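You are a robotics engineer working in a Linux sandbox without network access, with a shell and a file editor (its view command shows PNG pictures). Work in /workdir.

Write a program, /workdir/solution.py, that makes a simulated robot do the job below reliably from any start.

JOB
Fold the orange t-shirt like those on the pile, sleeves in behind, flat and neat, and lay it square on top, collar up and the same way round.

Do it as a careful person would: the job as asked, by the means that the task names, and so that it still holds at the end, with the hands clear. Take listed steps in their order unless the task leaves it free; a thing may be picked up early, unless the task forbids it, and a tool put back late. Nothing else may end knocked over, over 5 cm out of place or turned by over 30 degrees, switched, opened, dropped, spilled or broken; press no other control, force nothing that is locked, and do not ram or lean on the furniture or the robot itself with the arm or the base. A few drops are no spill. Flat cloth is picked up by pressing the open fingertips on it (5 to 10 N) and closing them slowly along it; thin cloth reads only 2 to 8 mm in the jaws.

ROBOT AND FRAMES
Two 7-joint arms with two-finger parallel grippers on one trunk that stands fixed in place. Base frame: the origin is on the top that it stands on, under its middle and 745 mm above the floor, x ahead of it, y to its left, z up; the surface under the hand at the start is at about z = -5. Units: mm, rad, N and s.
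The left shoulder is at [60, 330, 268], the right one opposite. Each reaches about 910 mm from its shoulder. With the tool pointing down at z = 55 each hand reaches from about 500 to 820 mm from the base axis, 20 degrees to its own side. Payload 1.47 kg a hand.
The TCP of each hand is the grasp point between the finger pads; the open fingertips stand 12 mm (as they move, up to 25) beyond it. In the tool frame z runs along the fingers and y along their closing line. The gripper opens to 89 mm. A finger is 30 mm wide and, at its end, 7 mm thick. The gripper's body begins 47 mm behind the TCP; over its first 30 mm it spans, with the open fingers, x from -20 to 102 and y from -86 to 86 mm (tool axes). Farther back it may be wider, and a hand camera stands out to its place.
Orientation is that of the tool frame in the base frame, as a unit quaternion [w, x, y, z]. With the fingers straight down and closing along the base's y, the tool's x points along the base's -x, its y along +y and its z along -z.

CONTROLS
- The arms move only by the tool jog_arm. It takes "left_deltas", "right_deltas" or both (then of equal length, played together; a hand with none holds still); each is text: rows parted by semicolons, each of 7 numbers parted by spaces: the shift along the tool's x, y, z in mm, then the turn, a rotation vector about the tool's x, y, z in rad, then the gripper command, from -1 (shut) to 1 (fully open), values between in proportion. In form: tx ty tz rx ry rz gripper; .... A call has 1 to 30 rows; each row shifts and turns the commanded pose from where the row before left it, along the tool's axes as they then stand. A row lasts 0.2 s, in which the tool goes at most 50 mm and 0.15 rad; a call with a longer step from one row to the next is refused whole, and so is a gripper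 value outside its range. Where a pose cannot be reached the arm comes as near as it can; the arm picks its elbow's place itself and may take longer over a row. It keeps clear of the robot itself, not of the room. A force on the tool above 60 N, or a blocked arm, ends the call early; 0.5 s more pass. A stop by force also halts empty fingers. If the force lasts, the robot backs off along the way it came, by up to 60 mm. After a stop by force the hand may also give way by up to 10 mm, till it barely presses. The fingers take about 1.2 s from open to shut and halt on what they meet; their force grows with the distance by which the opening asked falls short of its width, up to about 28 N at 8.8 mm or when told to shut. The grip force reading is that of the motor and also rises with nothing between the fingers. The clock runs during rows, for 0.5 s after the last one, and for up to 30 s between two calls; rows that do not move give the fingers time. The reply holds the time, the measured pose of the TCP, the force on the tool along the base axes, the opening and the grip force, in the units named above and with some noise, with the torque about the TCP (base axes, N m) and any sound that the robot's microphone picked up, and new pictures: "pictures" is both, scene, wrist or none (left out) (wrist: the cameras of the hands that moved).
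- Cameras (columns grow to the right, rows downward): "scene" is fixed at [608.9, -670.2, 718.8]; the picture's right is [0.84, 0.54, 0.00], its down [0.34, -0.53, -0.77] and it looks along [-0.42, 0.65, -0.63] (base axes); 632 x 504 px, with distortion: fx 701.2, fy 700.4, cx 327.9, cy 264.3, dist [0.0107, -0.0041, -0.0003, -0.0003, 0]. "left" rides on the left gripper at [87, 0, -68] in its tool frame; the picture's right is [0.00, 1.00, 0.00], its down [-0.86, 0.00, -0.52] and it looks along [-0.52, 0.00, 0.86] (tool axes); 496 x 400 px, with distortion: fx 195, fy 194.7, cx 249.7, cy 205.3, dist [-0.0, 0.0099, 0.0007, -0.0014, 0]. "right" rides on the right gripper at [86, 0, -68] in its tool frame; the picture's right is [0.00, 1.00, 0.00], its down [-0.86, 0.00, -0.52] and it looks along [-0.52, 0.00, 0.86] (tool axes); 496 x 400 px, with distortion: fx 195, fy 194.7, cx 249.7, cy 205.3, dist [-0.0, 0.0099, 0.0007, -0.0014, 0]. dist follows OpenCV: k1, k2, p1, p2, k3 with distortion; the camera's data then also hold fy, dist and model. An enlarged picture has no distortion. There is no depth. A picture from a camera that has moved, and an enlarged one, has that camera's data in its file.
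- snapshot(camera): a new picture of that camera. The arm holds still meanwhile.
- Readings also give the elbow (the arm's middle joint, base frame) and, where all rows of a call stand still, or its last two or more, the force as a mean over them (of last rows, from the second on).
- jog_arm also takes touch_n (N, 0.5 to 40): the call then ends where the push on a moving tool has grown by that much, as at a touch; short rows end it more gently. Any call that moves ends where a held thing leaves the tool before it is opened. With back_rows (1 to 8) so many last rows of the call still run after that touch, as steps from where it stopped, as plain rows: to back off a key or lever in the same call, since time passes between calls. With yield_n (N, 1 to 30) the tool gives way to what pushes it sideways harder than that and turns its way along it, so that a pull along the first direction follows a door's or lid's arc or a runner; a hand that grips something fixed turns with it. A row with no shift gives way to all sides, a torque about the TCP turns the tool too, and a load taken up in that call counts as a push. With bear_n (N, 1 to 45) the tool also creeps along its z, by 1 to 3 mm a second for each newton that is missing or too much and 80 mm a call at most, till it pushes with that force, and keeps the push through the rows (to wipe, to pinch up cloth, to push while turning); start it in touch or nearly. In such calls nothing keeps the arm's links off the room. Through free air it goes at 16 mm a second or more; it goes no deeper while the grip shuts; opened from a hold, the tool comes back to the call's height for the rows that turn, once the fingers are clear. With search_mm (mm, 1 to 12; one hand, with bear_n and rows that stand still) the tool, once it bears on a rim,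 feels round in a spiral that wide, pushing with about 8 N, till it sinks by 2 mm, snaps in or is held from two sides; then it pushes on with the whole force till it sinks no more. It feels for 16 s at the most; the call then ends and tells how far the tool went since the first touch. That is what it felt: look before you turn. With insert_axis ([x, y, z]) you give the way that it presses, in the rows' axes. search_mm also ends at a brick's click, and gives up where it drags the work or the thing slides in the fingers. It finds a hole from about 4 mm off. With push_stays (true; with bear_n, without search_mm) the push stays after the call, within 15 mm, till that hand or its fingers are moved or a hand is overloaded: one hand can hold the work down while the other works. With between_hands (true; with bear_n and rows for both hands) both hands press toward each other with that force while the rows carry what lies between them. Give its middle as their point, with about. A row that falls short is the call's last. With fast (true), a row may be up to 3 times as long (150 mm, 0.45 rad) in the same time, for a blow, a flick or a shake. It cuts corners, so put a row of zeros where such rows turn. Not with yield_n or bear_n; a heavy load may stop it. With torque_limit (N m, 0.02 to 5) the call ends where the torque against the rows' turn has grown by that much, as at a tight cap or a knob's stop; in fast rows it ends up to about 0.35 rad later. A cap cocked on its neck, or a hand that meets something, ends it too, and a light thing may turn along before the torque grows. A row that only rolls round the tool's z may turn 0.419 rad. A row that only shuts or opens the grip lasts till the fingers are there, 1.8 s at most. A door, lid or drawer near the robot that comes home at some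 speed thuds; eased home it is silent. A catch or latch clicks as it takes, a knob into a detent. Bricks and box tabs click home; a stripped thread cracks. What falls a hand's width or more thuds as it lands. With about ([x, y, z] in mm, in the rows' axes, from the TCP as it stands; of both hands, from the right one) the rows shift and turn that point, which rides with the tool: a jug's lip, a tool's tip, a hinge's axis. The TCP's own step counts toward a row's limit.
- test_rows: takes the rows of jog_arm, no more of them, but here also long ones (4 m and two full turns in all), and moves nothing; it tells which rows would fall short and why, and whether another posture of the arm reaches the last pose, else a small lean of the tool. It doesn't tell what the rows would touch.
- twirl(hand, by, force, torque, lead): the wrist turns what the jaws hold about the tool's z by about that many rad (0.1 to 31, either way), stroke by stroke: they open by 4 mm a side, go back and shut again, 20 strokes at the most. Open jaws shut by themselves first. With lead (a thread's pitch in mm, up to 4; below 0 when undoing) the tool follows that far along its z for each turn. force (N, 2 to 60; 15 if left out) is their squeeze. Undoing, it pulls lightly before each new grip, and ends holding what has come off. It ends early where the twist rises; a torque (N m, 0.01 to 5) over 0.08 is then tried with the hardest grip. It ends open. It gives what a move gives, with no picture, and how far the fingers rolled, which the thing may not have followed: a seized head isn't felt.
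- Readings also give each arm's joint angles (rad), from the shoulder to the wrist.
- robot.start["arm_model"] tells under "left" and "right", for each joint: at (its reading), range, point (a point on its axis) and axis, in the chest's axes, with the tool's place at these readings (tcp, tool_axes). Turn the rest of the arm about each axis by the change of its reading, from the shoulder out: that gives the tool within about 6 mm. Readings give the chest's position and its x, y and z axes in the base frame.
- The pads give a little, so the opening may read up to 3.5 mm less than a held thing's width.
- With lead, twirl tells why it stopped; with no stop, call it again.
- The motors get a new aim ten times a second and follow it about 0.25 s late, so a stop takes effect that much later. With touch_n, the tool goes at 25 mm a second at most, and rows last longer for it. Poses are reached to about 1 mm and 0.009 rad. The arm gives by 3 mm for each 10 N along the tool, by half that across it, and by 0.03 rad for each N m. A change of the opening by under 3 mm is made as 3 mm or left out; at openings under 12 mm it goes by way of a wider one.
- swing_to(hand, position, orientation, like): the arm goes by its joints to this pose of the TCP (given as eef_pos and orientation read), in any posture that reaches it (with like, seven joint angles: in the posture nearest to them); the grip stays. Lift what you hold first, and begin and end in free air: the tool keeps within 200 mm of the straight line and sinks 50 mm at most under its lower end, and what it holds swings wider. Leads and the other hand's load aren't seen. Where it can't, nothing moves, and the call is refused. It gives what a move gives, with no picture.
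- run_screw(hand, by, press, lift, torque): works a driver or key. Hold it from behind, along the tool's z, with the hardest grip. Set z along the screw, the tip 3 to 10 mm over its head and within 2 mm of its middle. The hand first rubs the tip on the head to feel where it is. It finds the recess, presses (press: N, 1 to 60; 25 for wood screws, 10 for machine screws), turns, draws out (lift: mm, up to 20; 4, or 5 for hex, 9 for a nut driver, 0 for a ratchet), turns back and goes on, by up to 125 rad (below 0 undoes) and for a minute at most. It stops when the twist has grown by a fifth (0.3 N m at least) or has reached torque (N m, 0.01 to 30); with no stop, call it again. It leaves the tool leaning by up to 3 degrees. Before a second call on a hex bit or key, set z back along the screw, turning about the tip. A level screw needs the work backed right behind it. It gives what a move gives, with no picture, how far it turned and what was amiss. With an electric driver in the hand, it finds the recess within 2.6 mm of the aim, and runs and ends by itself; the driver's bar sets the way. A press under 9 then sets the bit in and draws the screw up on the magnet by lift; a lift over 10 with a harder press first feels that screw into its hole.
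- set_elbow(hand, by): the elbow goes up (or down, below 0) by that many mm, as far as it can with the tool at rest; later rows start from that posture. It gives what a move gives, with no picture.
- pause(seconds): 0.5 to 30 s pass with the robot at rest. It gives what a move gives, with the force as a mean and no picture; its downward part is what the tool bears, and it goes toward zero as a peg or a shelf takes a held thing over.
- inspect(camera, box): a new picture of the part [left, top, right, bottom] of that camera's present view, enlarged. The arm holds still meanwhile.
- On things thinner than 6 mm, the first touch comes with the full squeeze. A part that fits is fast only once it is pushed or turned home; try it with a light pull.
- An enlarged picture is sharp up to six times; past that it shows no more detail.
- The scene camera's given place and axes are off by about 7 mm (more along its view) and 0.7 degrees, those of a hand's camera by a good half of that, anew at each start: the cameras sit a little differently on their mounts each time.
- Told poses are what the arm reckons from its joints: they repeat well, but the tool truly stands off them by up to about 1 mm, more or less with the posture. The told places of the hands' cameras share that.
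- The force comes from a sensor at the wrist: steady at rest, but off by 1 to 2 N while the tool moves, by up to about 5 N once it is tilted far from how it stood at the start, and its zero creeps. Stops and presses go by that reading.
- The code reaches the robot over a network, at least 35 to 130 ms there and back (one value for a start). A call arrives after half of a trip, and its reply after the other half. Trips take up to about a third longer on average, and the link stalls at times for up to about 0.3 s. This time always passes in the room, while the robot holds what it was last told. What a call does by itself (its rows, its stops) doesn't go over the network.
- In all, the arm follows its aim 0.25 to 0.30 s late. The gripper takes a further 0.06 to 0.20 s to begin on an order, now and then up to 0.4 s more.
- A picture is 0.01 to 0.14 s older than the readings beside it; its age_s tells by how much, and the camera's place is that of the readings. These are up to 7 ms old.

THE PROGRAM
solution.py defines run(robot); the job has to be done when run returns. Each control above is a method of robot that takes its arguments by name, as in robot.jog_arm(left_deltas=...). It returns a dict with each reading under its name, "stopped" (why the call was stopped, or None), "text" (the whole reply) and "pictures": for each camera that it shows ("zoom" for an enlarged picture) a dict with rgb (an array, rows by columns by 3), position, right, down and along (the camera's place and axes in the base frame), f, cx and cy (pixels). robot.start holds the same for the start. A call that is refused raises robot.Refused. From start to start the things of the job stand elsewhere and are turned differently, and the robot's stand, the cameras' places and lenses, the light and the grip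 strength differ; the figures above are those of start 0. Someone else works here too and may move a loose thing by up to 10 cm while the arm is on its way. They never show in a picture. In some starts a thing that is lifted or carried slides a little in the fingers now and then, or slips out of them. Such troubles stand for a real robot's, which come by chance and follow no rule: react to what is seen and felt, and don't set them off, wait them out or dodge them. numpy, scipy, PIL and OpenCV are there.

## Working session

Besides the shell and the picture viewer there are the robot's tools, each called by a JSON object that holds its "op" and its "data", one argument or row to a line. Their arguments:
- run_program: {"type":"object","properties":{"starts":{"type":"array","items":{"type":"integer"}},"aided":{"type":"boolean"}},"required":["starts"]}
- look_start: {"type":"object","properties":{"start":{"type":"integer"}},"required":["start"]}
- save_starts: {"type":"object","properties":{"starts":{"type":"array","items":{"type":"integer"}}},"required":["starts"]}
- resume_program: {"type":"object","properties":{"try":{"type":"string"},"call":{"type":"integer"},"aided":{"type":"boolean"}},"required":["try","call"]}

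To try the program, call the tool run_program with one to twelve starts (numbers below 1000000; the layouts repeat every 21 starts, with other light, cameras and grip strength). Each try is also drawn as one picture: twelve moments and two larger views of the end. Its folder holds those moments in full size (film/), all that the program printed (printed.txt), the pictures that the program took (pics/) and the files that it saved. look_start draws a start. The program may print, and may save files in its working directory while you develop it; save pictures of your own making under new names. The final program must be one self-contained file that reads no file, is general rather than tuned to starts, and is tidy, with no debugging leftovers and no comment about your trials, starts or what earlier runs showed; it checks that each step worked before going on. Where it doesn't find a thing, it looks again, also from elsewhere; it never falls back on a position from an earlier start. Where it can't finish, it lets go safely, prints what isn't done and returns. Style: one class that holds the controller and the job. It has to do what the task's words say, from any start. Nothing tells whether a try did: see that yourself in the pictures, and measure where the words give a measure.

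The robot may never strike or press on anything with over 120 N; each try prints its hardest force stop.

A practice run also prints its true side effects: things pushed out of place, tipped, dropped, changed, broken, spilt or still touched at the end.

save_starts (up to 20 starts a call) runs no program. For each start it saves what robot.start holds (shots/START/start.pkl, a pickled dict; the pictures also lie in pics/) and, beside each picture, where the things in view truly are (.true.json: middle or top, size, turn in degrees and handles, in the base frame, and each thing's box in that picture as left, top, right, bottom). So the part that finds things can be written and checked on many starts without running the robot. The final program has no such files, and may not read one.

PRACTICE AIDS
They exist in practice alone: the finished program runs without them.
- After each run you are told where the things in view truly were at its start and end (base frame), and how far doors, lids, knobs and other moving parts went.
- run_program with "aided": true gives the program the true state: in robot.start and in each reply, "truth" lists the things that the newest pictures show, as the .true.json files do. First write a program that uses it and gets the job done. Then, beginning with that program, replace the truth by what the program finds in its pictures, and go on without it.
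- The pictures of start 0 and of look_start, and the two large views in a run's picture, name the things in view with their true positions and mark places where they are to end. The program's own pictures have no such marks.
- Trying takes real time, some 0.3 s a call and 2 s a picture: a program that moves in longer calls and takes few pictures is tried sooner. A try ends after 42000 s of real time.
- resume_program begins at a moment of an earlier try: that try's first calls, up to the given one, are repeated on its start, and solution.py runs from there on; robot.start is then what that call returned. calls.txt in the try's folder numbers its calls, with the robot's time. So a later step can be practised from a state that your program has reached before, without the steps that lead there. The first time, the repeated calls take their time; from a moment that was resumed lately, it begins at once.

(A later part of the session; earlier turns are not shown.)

View /workdir/dev/m.png

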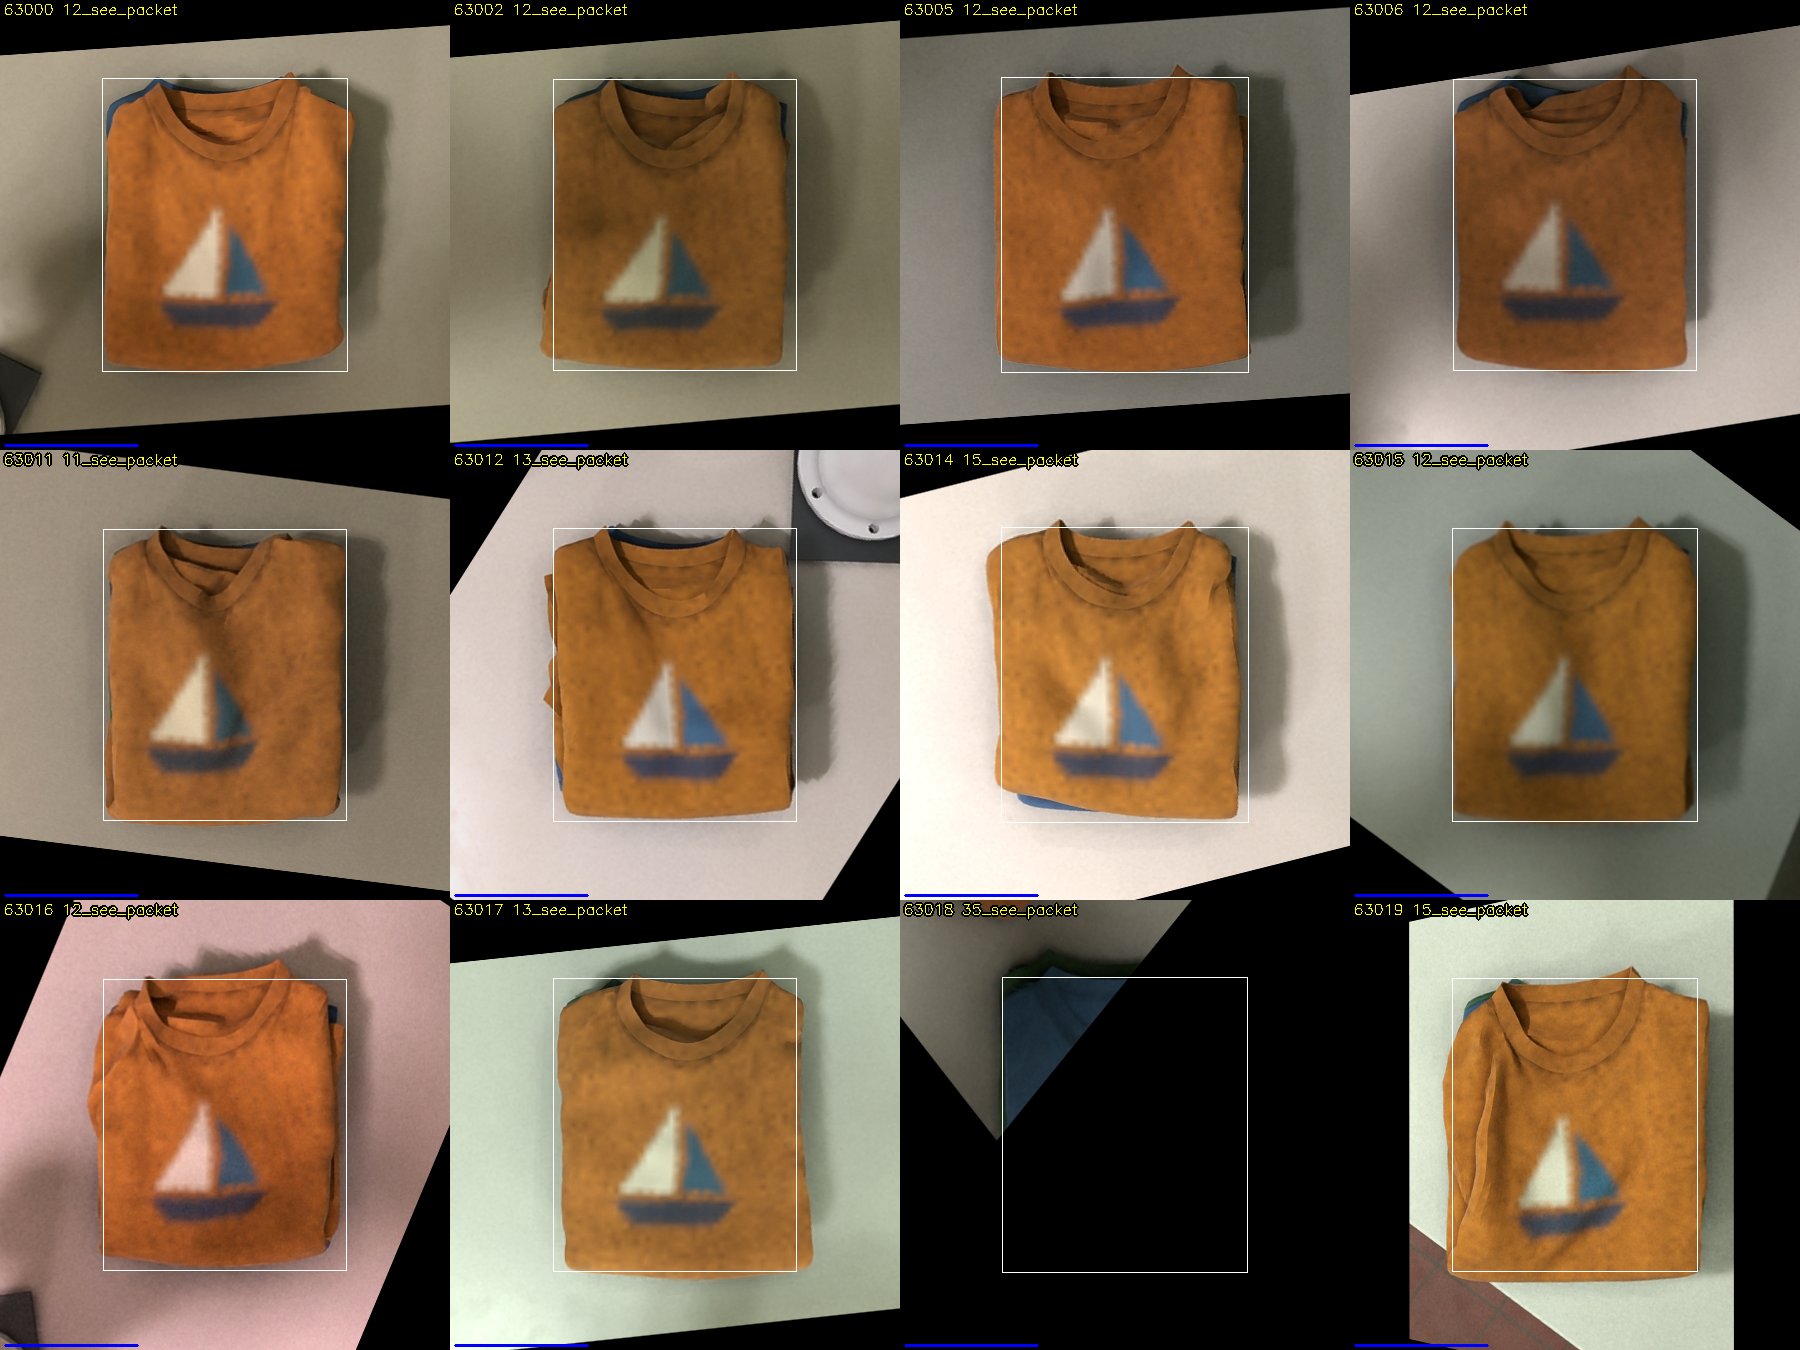

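View /workdir/runs/080_start63018/film.png

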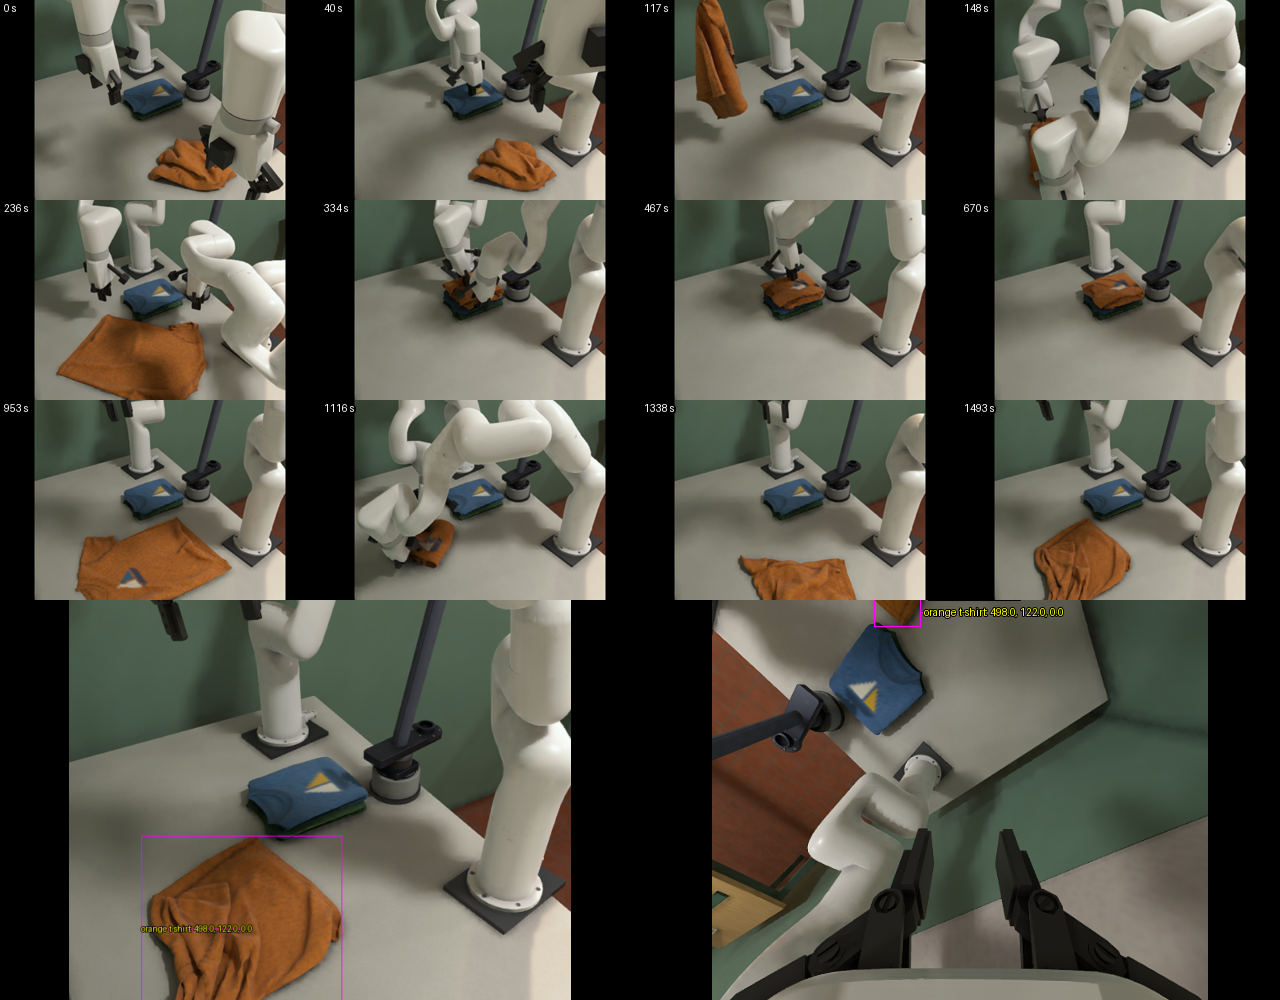

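```bash
cd /workdir && wc -l src/* && cat src/a_head.py src/b_cloth.py
```

```text
  317 src/a_head.py
  217 src/b_cloth.py
  346 src/c_arm.py
  132 src/d_see.py
  581 src/e_job.py
    4 src/final_tail.txt
   89 src/z_dev.py
 1686 total
"""Fold the orange t-shirt and lay it on the pile of folded shirts.

The shirt is shaken out and laid face down, its sides and sleeves are folded
in, the collar half is folded over the hem half, and both hands lift the folded
shirt onto the pile. A pile that is in the way or out of reach is slid along
first, and back at the end. The hand cameras check every step.

Lengths are in mm and angles in rad. A frame is (x, y, heading) on the table.
A waypoint is (x, y, height over the table, yaw, tilt x, tilt y) of the shut
fingertips, the opening, and the third joint's angle for an arm that swings
there. A track is an array of waypoints, with time along its first axis, and
a job is one or two tracks side by side. Hand 0 is the left one.
"""
import copy
import itertools
from functools import partial

import cv2
import numpy as np
from scipy.optimize import least_squares
from scipy.sparse.csgraph import dijkstra
from scipy.spatial import cKDTree
from scipy.spatial.transform import Rotation

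HANDS = (0, 1)
NAMES = ("left", "right")
SIDES = np.array([1.0, -1.0])
UP = np.array([0.0, 0.0, 1.0])
QUARTER = np.pi / 2
HOVER = 100.0
ROUNDS = 5

# From the fingertips to the TCP and to the wrist's level, and from the tool's axis to the wrist.
TIP, TOOL, WRIST = 25.0, 272.0, 76.0

# The hand camera's place (from the fingertips) and axes, in the tool's axes.
CAMERA = np.array([87.0, 0.0, -93.0])
CAMERA_AXES = np.array([[0, 1, 0], [-0.857, 0, -0.515], [-0.515, 0, 0.857]])

# Balls around the hand: centre from the fingertips, radius, and the share of the opening that it moves by.
HAND_BALLS = np.array([
    [0, 2, -20, 17, 0.5], [0, -2, -20, 17, -0.5], [0, 31, -82, 19, 0.45], [0, -31, -82, 19, -0.45],
    [0, 22, -125, 34, 0], [0, -22, -125, 34, 0], [93, 0, -105, 21, 0], [52, 0, -130, 14, 0], [-36, 0, -110, 25, 0],
    [0, 0, -185, 45, 0], [0, 0, -235, 44, 0], [0, 0, -285, 44, 0]])

# Balls around the arm: a joint, the joint along whose axis it lies off that, how far, how far inward, and the radius.
ARM_BALLS = np.array([
    [5, 4, 0, 15, 45], [5, 4, 0, -45, 54], [5, 4, -82, -42, 58], [5, 4, -160, 0, 50], [5, 4, -235, -12, 72],
    [3, 4, 70, -82, 54], [3, 4, 0, -80, 56], [3, 4, 0, 22, 66], [1, 2, 250, 22, 66], [1, 2, 160, 20, 62],
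    [1, 2, 90, 80, 68], [1, 2, 0, 80, 62]])
RADII = np.r_[HAND_BALLS[:, 3], ARM_BALLS[:, 4]]

# The trunk's foot, bracket and mast, as rods: two ends and a radius.
TRUNK = (((0, 0, 0), (0, 0, 40), 54), ((-80, 0, 90), (30, 0, 90), 32), ((15, 0, 0), (-130, 0, 800), 18))

# Half of the flat shirt's outline, from the middle of its hem: toward the collar, and to the side.
HALF_SHIRT = np.array([[0, 159], [260, 162], [256, 202], [341, 247], [399, 130], [424, 60], [438, 52],
                       [424, 22]], float)
SHIRT = np.vstack([HALF_SHIRT, HALF_SHIRT[::-1] * [1, -1]])
HEM, SLEEVE, LENGTH = HALF_SHIRT[0], HALF_SHIRT[3], HALF_SHIRT[6, 0]
CORNERS = np.array([HEM, HEM * (1, -1)])

# Where the fingers go as they lay the collar down on the hem.
PAST_HEM = np.array([[-45, -90], [-45, 0], [-45, 90]])

# How far the shirt is drawn out after hanging by its sleeves, and after hanging by any two tips.
SHORT_DRAW, LONG_DRAW = 310, 440

# A hand's steps at an edge of the folded shirt: how far inward, how high and how wide open.
# To scoop the edge up, one finger slips under it as the other comes down on it.
# To lay it down, the upper finger brushes it flat, rising so as not to drag the shirt along.
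SCOOP = ((21, HOVER, 64), (21, 10.7, 64), (29, 9.7, 42), (38, 6.5, 20), (38, 6.5, 0), (38, 35, 0))
LAY = ((38, 29, 0), (31, 13, 0), (31, 13, 32), (20, 22, 32), (-8, 31, 32), (-8, 75, 32))

# How freely the tools may lean as they lay it on the pile, and what that costs in a plan: leaning twists it.
LEEWAYS = ((1, 0), (2, 20), (3, 50))


# -------------------------------------------------------------------- geometry

def norm(v):
    return np.sqrt(dot(v, v))


def unit(v):
    return v / np.maximum(norm(v), 1e-9)[..., None]


def dot(a, b):
    return np.einsum("...i,...i", a, b)


def heading(v):
    return np.arctan2(v[..., 1], v[..., 0])


def toward(angle):
    return np.stack([np.cos(angle), np.sin(angle)], -1)


def wrap(angle, about=0.0, period=2 * np.pi):
    return (angle - about + period / 2) % period - period / 2 + about


def turned(vectors, angle):
    vectors = np.asarray(vectors, float)
    return vectors[..., :1] * toward(angle) + vectors[..., 1:2] * toward(angle + QUARTER)


def to_base(frame, points):
    """Points given in a frame, in the base's axes."""
    return frame[..., :2] + turned(points, frame[..., 2])


def to_frame(frame, points):
    """Points given in the base's axes, in a frame."""
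    return turned(points - frame[..., :2], -frame[..., 2])


def at_height(places, z):
    return np.concatenate([places, np.full(places.shape[:-1] + (1,), z)], -1)


def mesh(*axes):
    return np.stack(np.meshgrid(*axes, indexing="ij"), -1)


def box(half):
    """The corners of a box about the origin."""
    return np.array([[1, 1], [-1, 1], [-1, -1], [1, -1]]) * np.asarray(half, float)


def outside_box(points, half):
    """How far points lie outside a box about the origin; below zero inside it."""
    over = np.abs(points) - half
    return norm(np.maximum(over, 0)) + np.minimum(over.max(-1), 0)


def to_rod(points, first, second):
    """How far points lie from the line between two ends."""
    points, rod = points - first, np.subtract(second, first)
    return norm(points - np.clip(dot(points, rod) / dot(rod, rod), 0, 1)[..., None] * rod)


def along_outline(corners, spacing):
    """Evenly spaced points on a closed outline."""
    loop = np.vstack([corners, corners[:1]]).astype(float)
    run_up = np.r_[0, np.cumsum(norm(np.diff(loop, axis=0)))]
    at = np.arange(0, run_up[-1], spacing)
    return np.stack([np.interp(at, run_up, column) for column in loop.T], -1)


def area(outline):
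    return cv2.contourArea(outline.astype(np.float32))


def depth_in(outline, points):
    """How far points lie inside an outline; below zero outside it."""
    outline = outline.astype(np.float32)
    return np.array([cv2.pointPolygonTest(outline, point, True) for point in points.tolist()])


def centroid(outline):
    moments = cv2.moments(outline.astype(np.float32))
    return np.array([moments["m10"], moments["m01"]]) / moments["m00"]


# -------------------------------------------------------------------- tracks

def way(place, height, yaw, tilt=(0, 0), opening=0.0, elbow=0.0):
    return np.array([place[0], place[1], height, yaw, tilt[0], tilt[1], opening, elbow], float)


def raised(waypoints, height):
    """The waypoints, lifted to at least a height."""
    return np.maximum(waypoints, np.where(np.arange(8) == 2, height, -np.inf))


def opened(waypoints, opening):
    return np.where(np.arange(8) == 6, opening, waypoints)


def placed(frame, track):
    """A track given in a frame, in the base's axes."""
    track = np.array(track)
    track[..., :2], track[..., 4:6] = to_base(frame, track[..., :2]), turned(track[..., 4:6], frame[2])
    track[..., 3] += frame[2]
    return track


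def subdivide(track, parts):
    """The track with its legs cut into so many equal parts."""
    parts = np.broadcast_to(parts, len(track) - 1)
    return np.concatenate([*(np.linspace(*leg, endpoint=False) for leg in zip(track, track[1:], parts)), track[-1:]])


def rotations(vectors):
    return Rotation.from_rotvec(vectors.reshape(-1, 3)).as_matrix().reshape(*vectors.shape, 3)


def tool_axes(track):
    """The tool's axes, as columns, at each waypoint: straight down at its yaw, then tilted."""
    return (rotations(at_height(turned(track[..., 4:6], -QUARTER), 0.0))
            @ rotations(at_height(np.pi * toward(track[..., 3] / 2), 0.0)))


def room_between(first, second):
    """The room between two arms, given as the centres of their balls."""
    squares = dot(first, first)[..., None] + dot(second, second)[..., None, :] - 2 * first @ second.swapaxes(-1, -2)
    return (np.sqrt(np.abs(squares)) - (RADII[:, None] + RADII)).min((-1, -2))


def cramp(room):
    """What it costs in a plan to have only so much room."""
    return np.maximum(25 - room, 0) ** 2 / 25 + 3 * np.maximum(-room, 0)


# -------------------------------------------------------------------- pictures

def camera_of(picture, mount=np.zeros(6)):
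    """A picture's camera, as its place and its axes in rows, corrected for how it sits on its mount."""
    axes = np.array([picture["right"], picture["down"], picture["along"]])
    return picture["position"] + mount[3:] @ axes, Rotation.from_rotvec(mount[:3] / 500).as_matrix() @ axes


def pixels_of(picture, rays):
    """The pixels at which rays, given in the camera's axes, show."""
    x, y = (rays[..., axis] / np.maximum(rays[..., 2], 1) for axis in (0, 1))
    k1, k2, p1, p2, k3 = picture.get("dist", np.zeros(5))
    r = np.minimum(x * x + y * y, 4)
    gain = 1 + r * (k1 + r * (k2 + r * k3))
    column = picture["f"] * (x * gain + 2 * p1 * x * y + p2 * (r + 2 * x * x)) + picture["cx"]
    row = picture.get("fy", picture["f"]) * (y * gain + p1 * (r + 2 * y * y) + 2 * p2 * x * y) + picture["cy"]
    return np.clip(np.stack([column, row], -1), -1e4, 1e4)


def rays_of(picture, pixels):
    """The rays, in the camera's axes, through pixels of a hand camera's whole picture."""
    lens = np.array([[picture["f"], 0, picture["cx"]], [0, picture["fy"], picture["cy"]], [0, 0, 1]])
    flat = cv2.undistortPoints(np.array(pixels, float)[:, None], lens, np.array(picture["dist"], float))
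    return at_height(flat[:, 0], 1.0)


def land(camera, rays, z):
    """Where a camera's rays meet a level plane."""
    position, axes = camera
    rays = rays @ axes
    return position[:2] + rays[:, :2] * (z - position[2]) / np.minimum(rays[:, 2:], -0.05)


def in_view(pixels):
    """How far pixels lie inside that part of a hand camera's picture which the open hand leaves free."""
    across, row = np.abs(pixels[..., 0] - 248), pixels[..., 1]
    return np.min([248 - across, row, 325 - row, np.maximum(238 - row, 72 - across)], axis=0)


def tints(picture, camera, points):
    """How warm and how green, on a log scale, a picture shows points of the base frame; nan where it doesn't."""
    light = np.log(cv2.GaussianBlur(picture["rgb"].astype(np.float32), (0, 0), 0.8) + 6)
    tint = light @ np.array([[1, -0.5], [0, 1], [-1, -0.5]], np.float32)
    pixels = pixels_of(picture, (points - camera[0]) @ camera[1].T).astype(np.float32)
    seen = cv2.remap(tint, pixels, None, cv2.INTER_LINEAR, borderValue=(np.nan, np.nan))
    if "dist" in picture:
        seen[in_view(pixels) < 0] = np.nan
    return seen


def edges_of(picture):
    """The rays through a picture's edges, and those one pixel farther along them, the bright side on the left."""
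    down, right = np.gradient(cv2.GaussianBlur(picture["rgb"][..., 2].astype(np.float32), (0, 0), 1.2))
    strong = cv2.Canny((50 * right).astype(np.int16), (50 * down).astype(np.int16), 100, 150, L2gradient=True) > 0
    pixels = np.argwhere(strong)[:, ::-1]
    along = unit(np.c_[-down[strong], right[strong]])
    free = in_view(pixels) > 3
    return rays_of(picture, pixels[free]), rays_of(picture, (pixels + along)[free])


def outline_of(places, mask):
    """The outline of the largest patch in a map, anticlockwise in steps of 2 mm; None if there is no large one."""
    mask = cv2.morphologyEx(mask.astype(np.uint8), cv2.MORPH_OPEN, np.ones((3, 3), np.uint8))
    mask = cv2.morphologyEx(mask, cv2.MORPH_CLOSE, np.ones((5, 5), np.uint8))
    patches = [places[patch[:, 0, 1], patch[:, 0, 0]]
               for patch in cv2.findContours(mask, cv2.RETR_EXTERNAL, cv2.CHAIN_APPROX_NONE)[0]]
    largest = max(patches, key=area, default=None)
    if largest is None or area(largest) < 10000:
        return None
    return along_outline(np.mean([np.roll(largest, shift, 0) for shift in range(-2, 3)], 0), 2)


def rectangle_around(points, normals, inner):
    """The heading and the four sides' offsets of the rectangle around the inner places that most edges lie on."""
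    found = []
    for angle in np.arange(0, QUARTER, 0.01):
        votes, offsets = 0, []
        for normal in angle + QUARTER * np.arange(4):
            least = (inner @ toward(normal)).max()
            facing = points[np.abs(wrap(normals - normal)) < 0.12]
            counts = np.histogram(facing @ toward(normal), 200, (least, least + 1200))[0]
            counts = np.convolve(counts, [1, 2, 2, 2, 1], "same") + 100 * (np.arange(200) == 5)
            votes += counts.max()
            offsets.append(least + 6 * counts.argmax() + 3)
        found.append((votes, angle, *offsets))
    return np.array(max(found)[1:])


def fit_box(outline, about):
    """The frame and half size of the box that an outline's sides lie on, its heading near a given one."""
    tangents = np.roll(outline, -8, 0) - np.roll(outline, 8, 0)
    angle = np.angle(np.sum(np.exp(4j * heading(tangents)))) / 4
    for spread in (0.25, 0.15):
        off = wrap(heading(tangents) - angle, 0, QUARTER)
        angle += off[np.abs(off) < spread].mean()
    angle = wrap(angle, about, QUARTER)
    low, high = np.percentile(turned(outline, -angle), [5, 95], axis=0)
    return np.r_[turned((low + high) / 2, angle), angle], (high - low) / 2


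# -------------------------------------------------------------------- the shirt's outline

def corners_of(outline):
    """An outline's outward corners."""
    bend = wrap(heading(np.roll(outline, -15, 0) - outline) - heading(outline - np.roll(outline, 15, 0)))
    sharpest = np.max([np.roll(bend, shift) for shift in range(-15, 16)], 0)
    return outline[(bend == sharpest) & (bend > 0.1)]


def outermost(points, direction):
    return points[np.argmax(points @ np.asarray(direction, float))]


def find_hem(outline):
    """The frame of a hem that lies free, heading into the shirt, and its two corners; None if none shows.

    A hem is a straight edge of the right length, with a side leading squarely away from each end.
    """
    found = []
    for middle in range(0, len(outline), 3):
        rim = np.take(outline, middle + np.arange(-150, 151), axis=0, mode="wrap")
        frame = np.r_[rim[100:201].mean(0), heading(rim[200] - rim[100]) + QUARTER]
        rim = to_frame(frame, rim)
        sides = unit(rim[[10, 290]] - rim[[50, 250]])
        ends = rim[[50, 250]] - sides * rim[[50, 250], :1] / np.maximum(sides[:, :1], 0.1)
        corners = np.array([outermost(rim, (-1, side)) for side in SIDES])
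        faults = np.abs(np.r_[(ends[:, 1] * SIDES - 152) / 22, heading(sides) / 0.52, np.ptp(heading(sides)) / 0.6,
                              np.abs(rim[100:201, 0]).max() / 16, norm(corners - ends) / 39])
        if faults.max() < 1 and area(outline) > 80000:
            found.append((faults.sum(), to_base(frame, corners)))
    if not found:
        return None
    _, corners = min(found, key=lambda option: option[0])
    return np.r_[corners.mean(0), heading(corners[1] - corners[0]) + QUARTER], corners


def find_collar(outline):
    """How far the collar lies beside the shirt's middle line, in the frame of the hem; zero if it doesn't show."""
    collar = along_outline(SHIRT, 3) - (LENGTH, 0)
    collar = collar[norm(collar) < 76]
    shifts = np.arange(-33, 34, 3)
    frames = mesh(LENGTH - 9 + shifts, shifts, np.linspace(-0.24, 0.24, 7)).reshape(-1, 1, 3)
    misses = np.minimum(cKDTree(outline).query(to_base(frames, collar))[0], 10).mean(1)
    return frames[misses.argmin(), 0, 1] if misses.min() < 5 else 0.0


def fit_points(points, outline, frame):
    """The frame near a given one that lays points on an outline."""
    near, scale = cKDTree(outline), np.array([1, 1, 0.005])
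    return least_squares(lambda trial: np.r_[near.query(to_base(trial, points))[0], 0.5 * (trial - frame) / scale],
                         frame, loss="cauchy", f_scale=6, x_scale=scale, max_nfev=60).x


# -------------------------------------------------------------------- the hands' tracks

def pinch(place, yaw, opening, shift=0):
    """Shuts the fingers on the cloth at a place; the hand moves there by some shift as they shut."""
    return [*(way(place - shift, height, yaw, opening=opening) for height in (HOVER, 3)), way(place, 9, yaw)]


def shutting(waypoint, place):
    """Rests at a waypoint, then shuts the fingers slowly on the way to a place; they follow sooner than the arm."""
    track = np.repeat([waypoint], 10, axis=0)
    track[4:, :2] += np.outer((0.2, 0.4, 0.6, 0.8, 1, 1), place - waypoint[:2])
    track[4:, 6] *= np.linspace(1, 0, 6)
    return opened(track, track[:, 6:7] * (track[:, 6:7] > 14))


def release(waypoint, onward, opening=26):
    """Opens the fingers a little, brushes the cloth out of them and leaves upward."""
    return [waypoint + way(share * np.asarray(onward), rise, 0, opening=opening)
            for share, rise in ((0, 0), (1, 6), (1, 40), (0, HOVER))]


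def carry(first, second):
    """Joins two jobs so that the hands keep their distance while they turn from the one to the other."""
    ways = np.linspace(first[-1], second[0], 6)
    spread = first[-1, :, :2] - first[-1, :, :2].mean(0)
    ways[..., :2] = ways[..., :2].mean(1, keepdims=True) + turned(spread, ways[..., 3] - ways[0, :, 3])
    return np.concatenate([first, ways[1:-1], second])


def trail(place, inward, lane):
    """Lifts the shirt by one spot, turns it and trails it out along a lane, so that its far end comes first."""
    yaw = inward + wrap(lane[2] - inward - 1.7) - lane[2]
    lay = [way((along, 0), height, yaw) for along, height in ((140, 530), (40, 420), (260, 130), (400, 55), (450, 14))]
    return np.vstack([*pinch(place, inward, 28), way(place, 200, inward),
                      placed(lane, lay + release(lay[-1], (20, 0), 32))])[:, None]


def hang_by_ends(ends, draw, site):
    """Lifts the shirt by both ends, the left one first, lowers it at a site's origin and draws it out so far."""
    yaw, half = heading(ends[0] - ends[1]), 0.48 * norm(ends[0] - ends[1])
    lift = [pinch(end, yaw, 28) + [way(end + 0.04 * (ends.mean(0) - end), 250, yaw)] for end in ends]
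    steps = ((10, draw + 90), (-20, draw + 40), (draw - 90, 50), (draw, 14))
    lay = [[way((along, across), height, wrap(QUARTER, yaw - site[2])) for along, height in steps]
           for across in (half, -half)]
    lay = [track + release(track[-1], (0, 0), 40) for track in lay]
    return carry(np.stack(lift, 1), placed(site, np.stack(lay, 1)))


def lay_by_hem(site, half=145.0):
    """Shakes the shirt that hangs from its hem, lays it down collar first and draws it on to unroll the collar."""
    lay = [[way((LENGTH + 65, across), 530, QUARTER), way((LENGTH + 50, across), 425, QUARTER),
            way((150, across), 75, QUARTER), way((10, across), 14, QUARTER, (0.5, 0))] for across in (half, -half)]
    return placed(site, np.stack([track + release(track[-1], (-15, 0)) for track in lay], 1))


def hang_by_hem(hem, corners, site, flip):
    """Peels the shirt off the table by its hem and lays it down at a site, if asked on its other face."""
    spots, yaw = corners + turned([(2, -14), (2, 14)], hem[2]), hem[2] + QUARTER
    lift = [pinch(spot, yaw, 30) + [way(spot + 150 * toward(hem[2]), 465, yaw)] for spot in spots]
    lay = lay_by_hem(site, norm(spots[0] - spots[1]) / 2 - 1)
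    lay[..., 3] = yaw + wrap(site[2] - hem[2] + flip * np.pi)
    return carry(np.stack(lift, 1), lay[:, ::-1] if flip else lay)


def fold_over(place, end, yaw, opening, arch):
    """Takes the cloth's edge and carries it over an arch: shares of the way, heights and backward tilts.

    The inner finger stays at the place while the outer one shuts, so that the shirt is not dragged along.
    """
    onward = unit(end - place)
    track = [way(place + share * (end - place), height, yaw, -tilt * onward) for share, height, tilt in arch]
    return np.array(pinch(place, yaw, opening, opening / 2 * onward) + track + release(track[-1], 22 * onward, 24))


def fold_flap(place, across):
    """Takes the cloth at a place and lays it over sideways, in the shirt's frame."""
    end, steps = np.array([place[0], across]), np.arange(1, 7) / 6
    heights = 8 + 6 * steps + 0.36 * norm(end - place) * np.sin(np.pi * steps)
    return fold_over(place, end, 0, 30, zip((1 - np.cos(np.pi * steps)) / 2, heights, 0.55 * steps))


def fold_side(outline, crease):
    """Folds a side in by its hem corner and its sleeve, in the shirt's frame."""
    side = np.sign(crease)
    corner = outermost(outline, (-1, side)) + (14, -17 * side)
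    sleeve = outermost(outline, (0.3, side)) + (-4, -20 * side)
    tracks = [fold_flap(corner, 2 * crease - corner[1] - 3 * side), fold_flap(sleeve, 2 * crease - sleeve[1])]
    return np.stack(tracks, 1)


def tuck(tip, crease):
    """Folds in a tip that sticks out beyond a crease, in the shirt's frame."""
    side, jut = np.sign(crease), abs(tip[1] - crease)
    spot = tip - (0, side * min(20, jut - 3))
    return fold_flap(spot, spot[1] - side * (35 + 1.3 * jut))[:, None]


def fold_down(outline):
    """Folds the collar half over the hem half by the shoulders, in the shirt's frame.

    The hands keep low until the sleeves are rolled under, so that these can't swing out.
    """
    hem, chest = (outline[np.abs(outline[:, 0] - along) < 15, 1] for along in (35, 385))
    sway, tracks = (hem.min() + hem.max() - chest.min() - chest.max()) / 2, []
    arch = ((0.02, 35, 0), (0.13, 55, 0.1), (0.29, 60, 0.24), (0.48, 70, 0.4),
            (0.69, 120, 0.4), (0.9, 88, 0.4), (1, 22, 0.4))
    for side in (1, -1):
        across = side * ((side * chest).max() - 17)
        spot = np.array([outline[np.abs(outline[:, 1] - across) < 3, 0].max() - 32, across])
        splay = way((0, 0), 0, 0, (0, -0.18 * side))
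        tracks.append(fold_over(spot, np.array([-10, across + sway + 3 * side]), QUARTER, 45, arch) + splay)
    return np.stack(tracks, 1)


def edge_of(outline, angle, beside=0.0):
    """The frame, heading outward, of the point where a line from beside the origin leaves an outline."""
    points = turned(outline, -angle)
    return np.r_[turned((points[np.abs(points[:, 1] - beside) < 15, 0].max(), beside), angle), angle]


def sides_of(outline):
    """The edges by which both hands hold the folded shirt in balance."""
    return [edge_of(outline, side * QUARTER, -12 * side) for side in (1, -1)]


def at_edge(edge, floor, steps):
    """A track at an edge of the folded shirt, from steps: how far inward, how high over a floor and how wide open."""
    return placed(edge, [way((-inward, 0), floor + height, QUARTER, (-0.42, 0), opening)
                         for inward, height, opening in steps])


def drag(edge, packet, goal):
    """Draws the folded shirt over the table by an edge, from its frame to another."""
    return np.vstack([placed(packet, at_edge(edge, 0, SCOOP)), placed(goal, at_edge(edge, 0, LAY))])[:, None]


def set_down(edges, floor):
    """Both hands lower the folded shirt, fold first, and pull it taut, in the frame in which it is to lie."""
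    job = np.stack([at_edge(edge, floor, ((44, 90, 0), (44, 56, 0)) + LAY) for edge in edges], 1)
    job[:3, :, 0] -= [[30], [30], [10]]
    return job


def pick_up(edges, floor, height):
    """Both hands take the folded shirt by its sides and lift it, letting it sag to a stiff trough, in its frame."""
    return np.stack([at_edge(edge, floor, SCOOP + ((44, height - floor, 0),)) for edge in edges], 1)


def pats(floor):
    """Pats the folded shirt flat down its middle and along its creases, in its frame."""
    side = np.array([(-90, 55), (-35, 66), (20, 66), (72, 66)])
    spots = [(10, 0), (-40, 0), (-90, 0), *side, *side[::-1] * (1, -1)]
    return np.array([[way(spot, floor + height, 0, opening=25)] for spot in spots for height in (60, 25, 8, 60)])


def push(half, start, goal):
    """Slides the pile from one frame to another, with both fingertips against the side of its lowest shirt."""
    angle = QUARTER * np.round(heading(-to_frame(start, goal[:2])) / QUARTER)
    steps = ((50, HOVER), (42, 4), (10, 4), (42, 8), (50, HOVER))
    track = [way((gap, 0), height, 0, (-0.38, 0), 60) for gap, height in steps]
    track = placed(np.r_[toward(angle) * half, angle], track)
    return np.vstack([placed(start, track[:2]), placed(goal, track[2:])])[:, None]
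```

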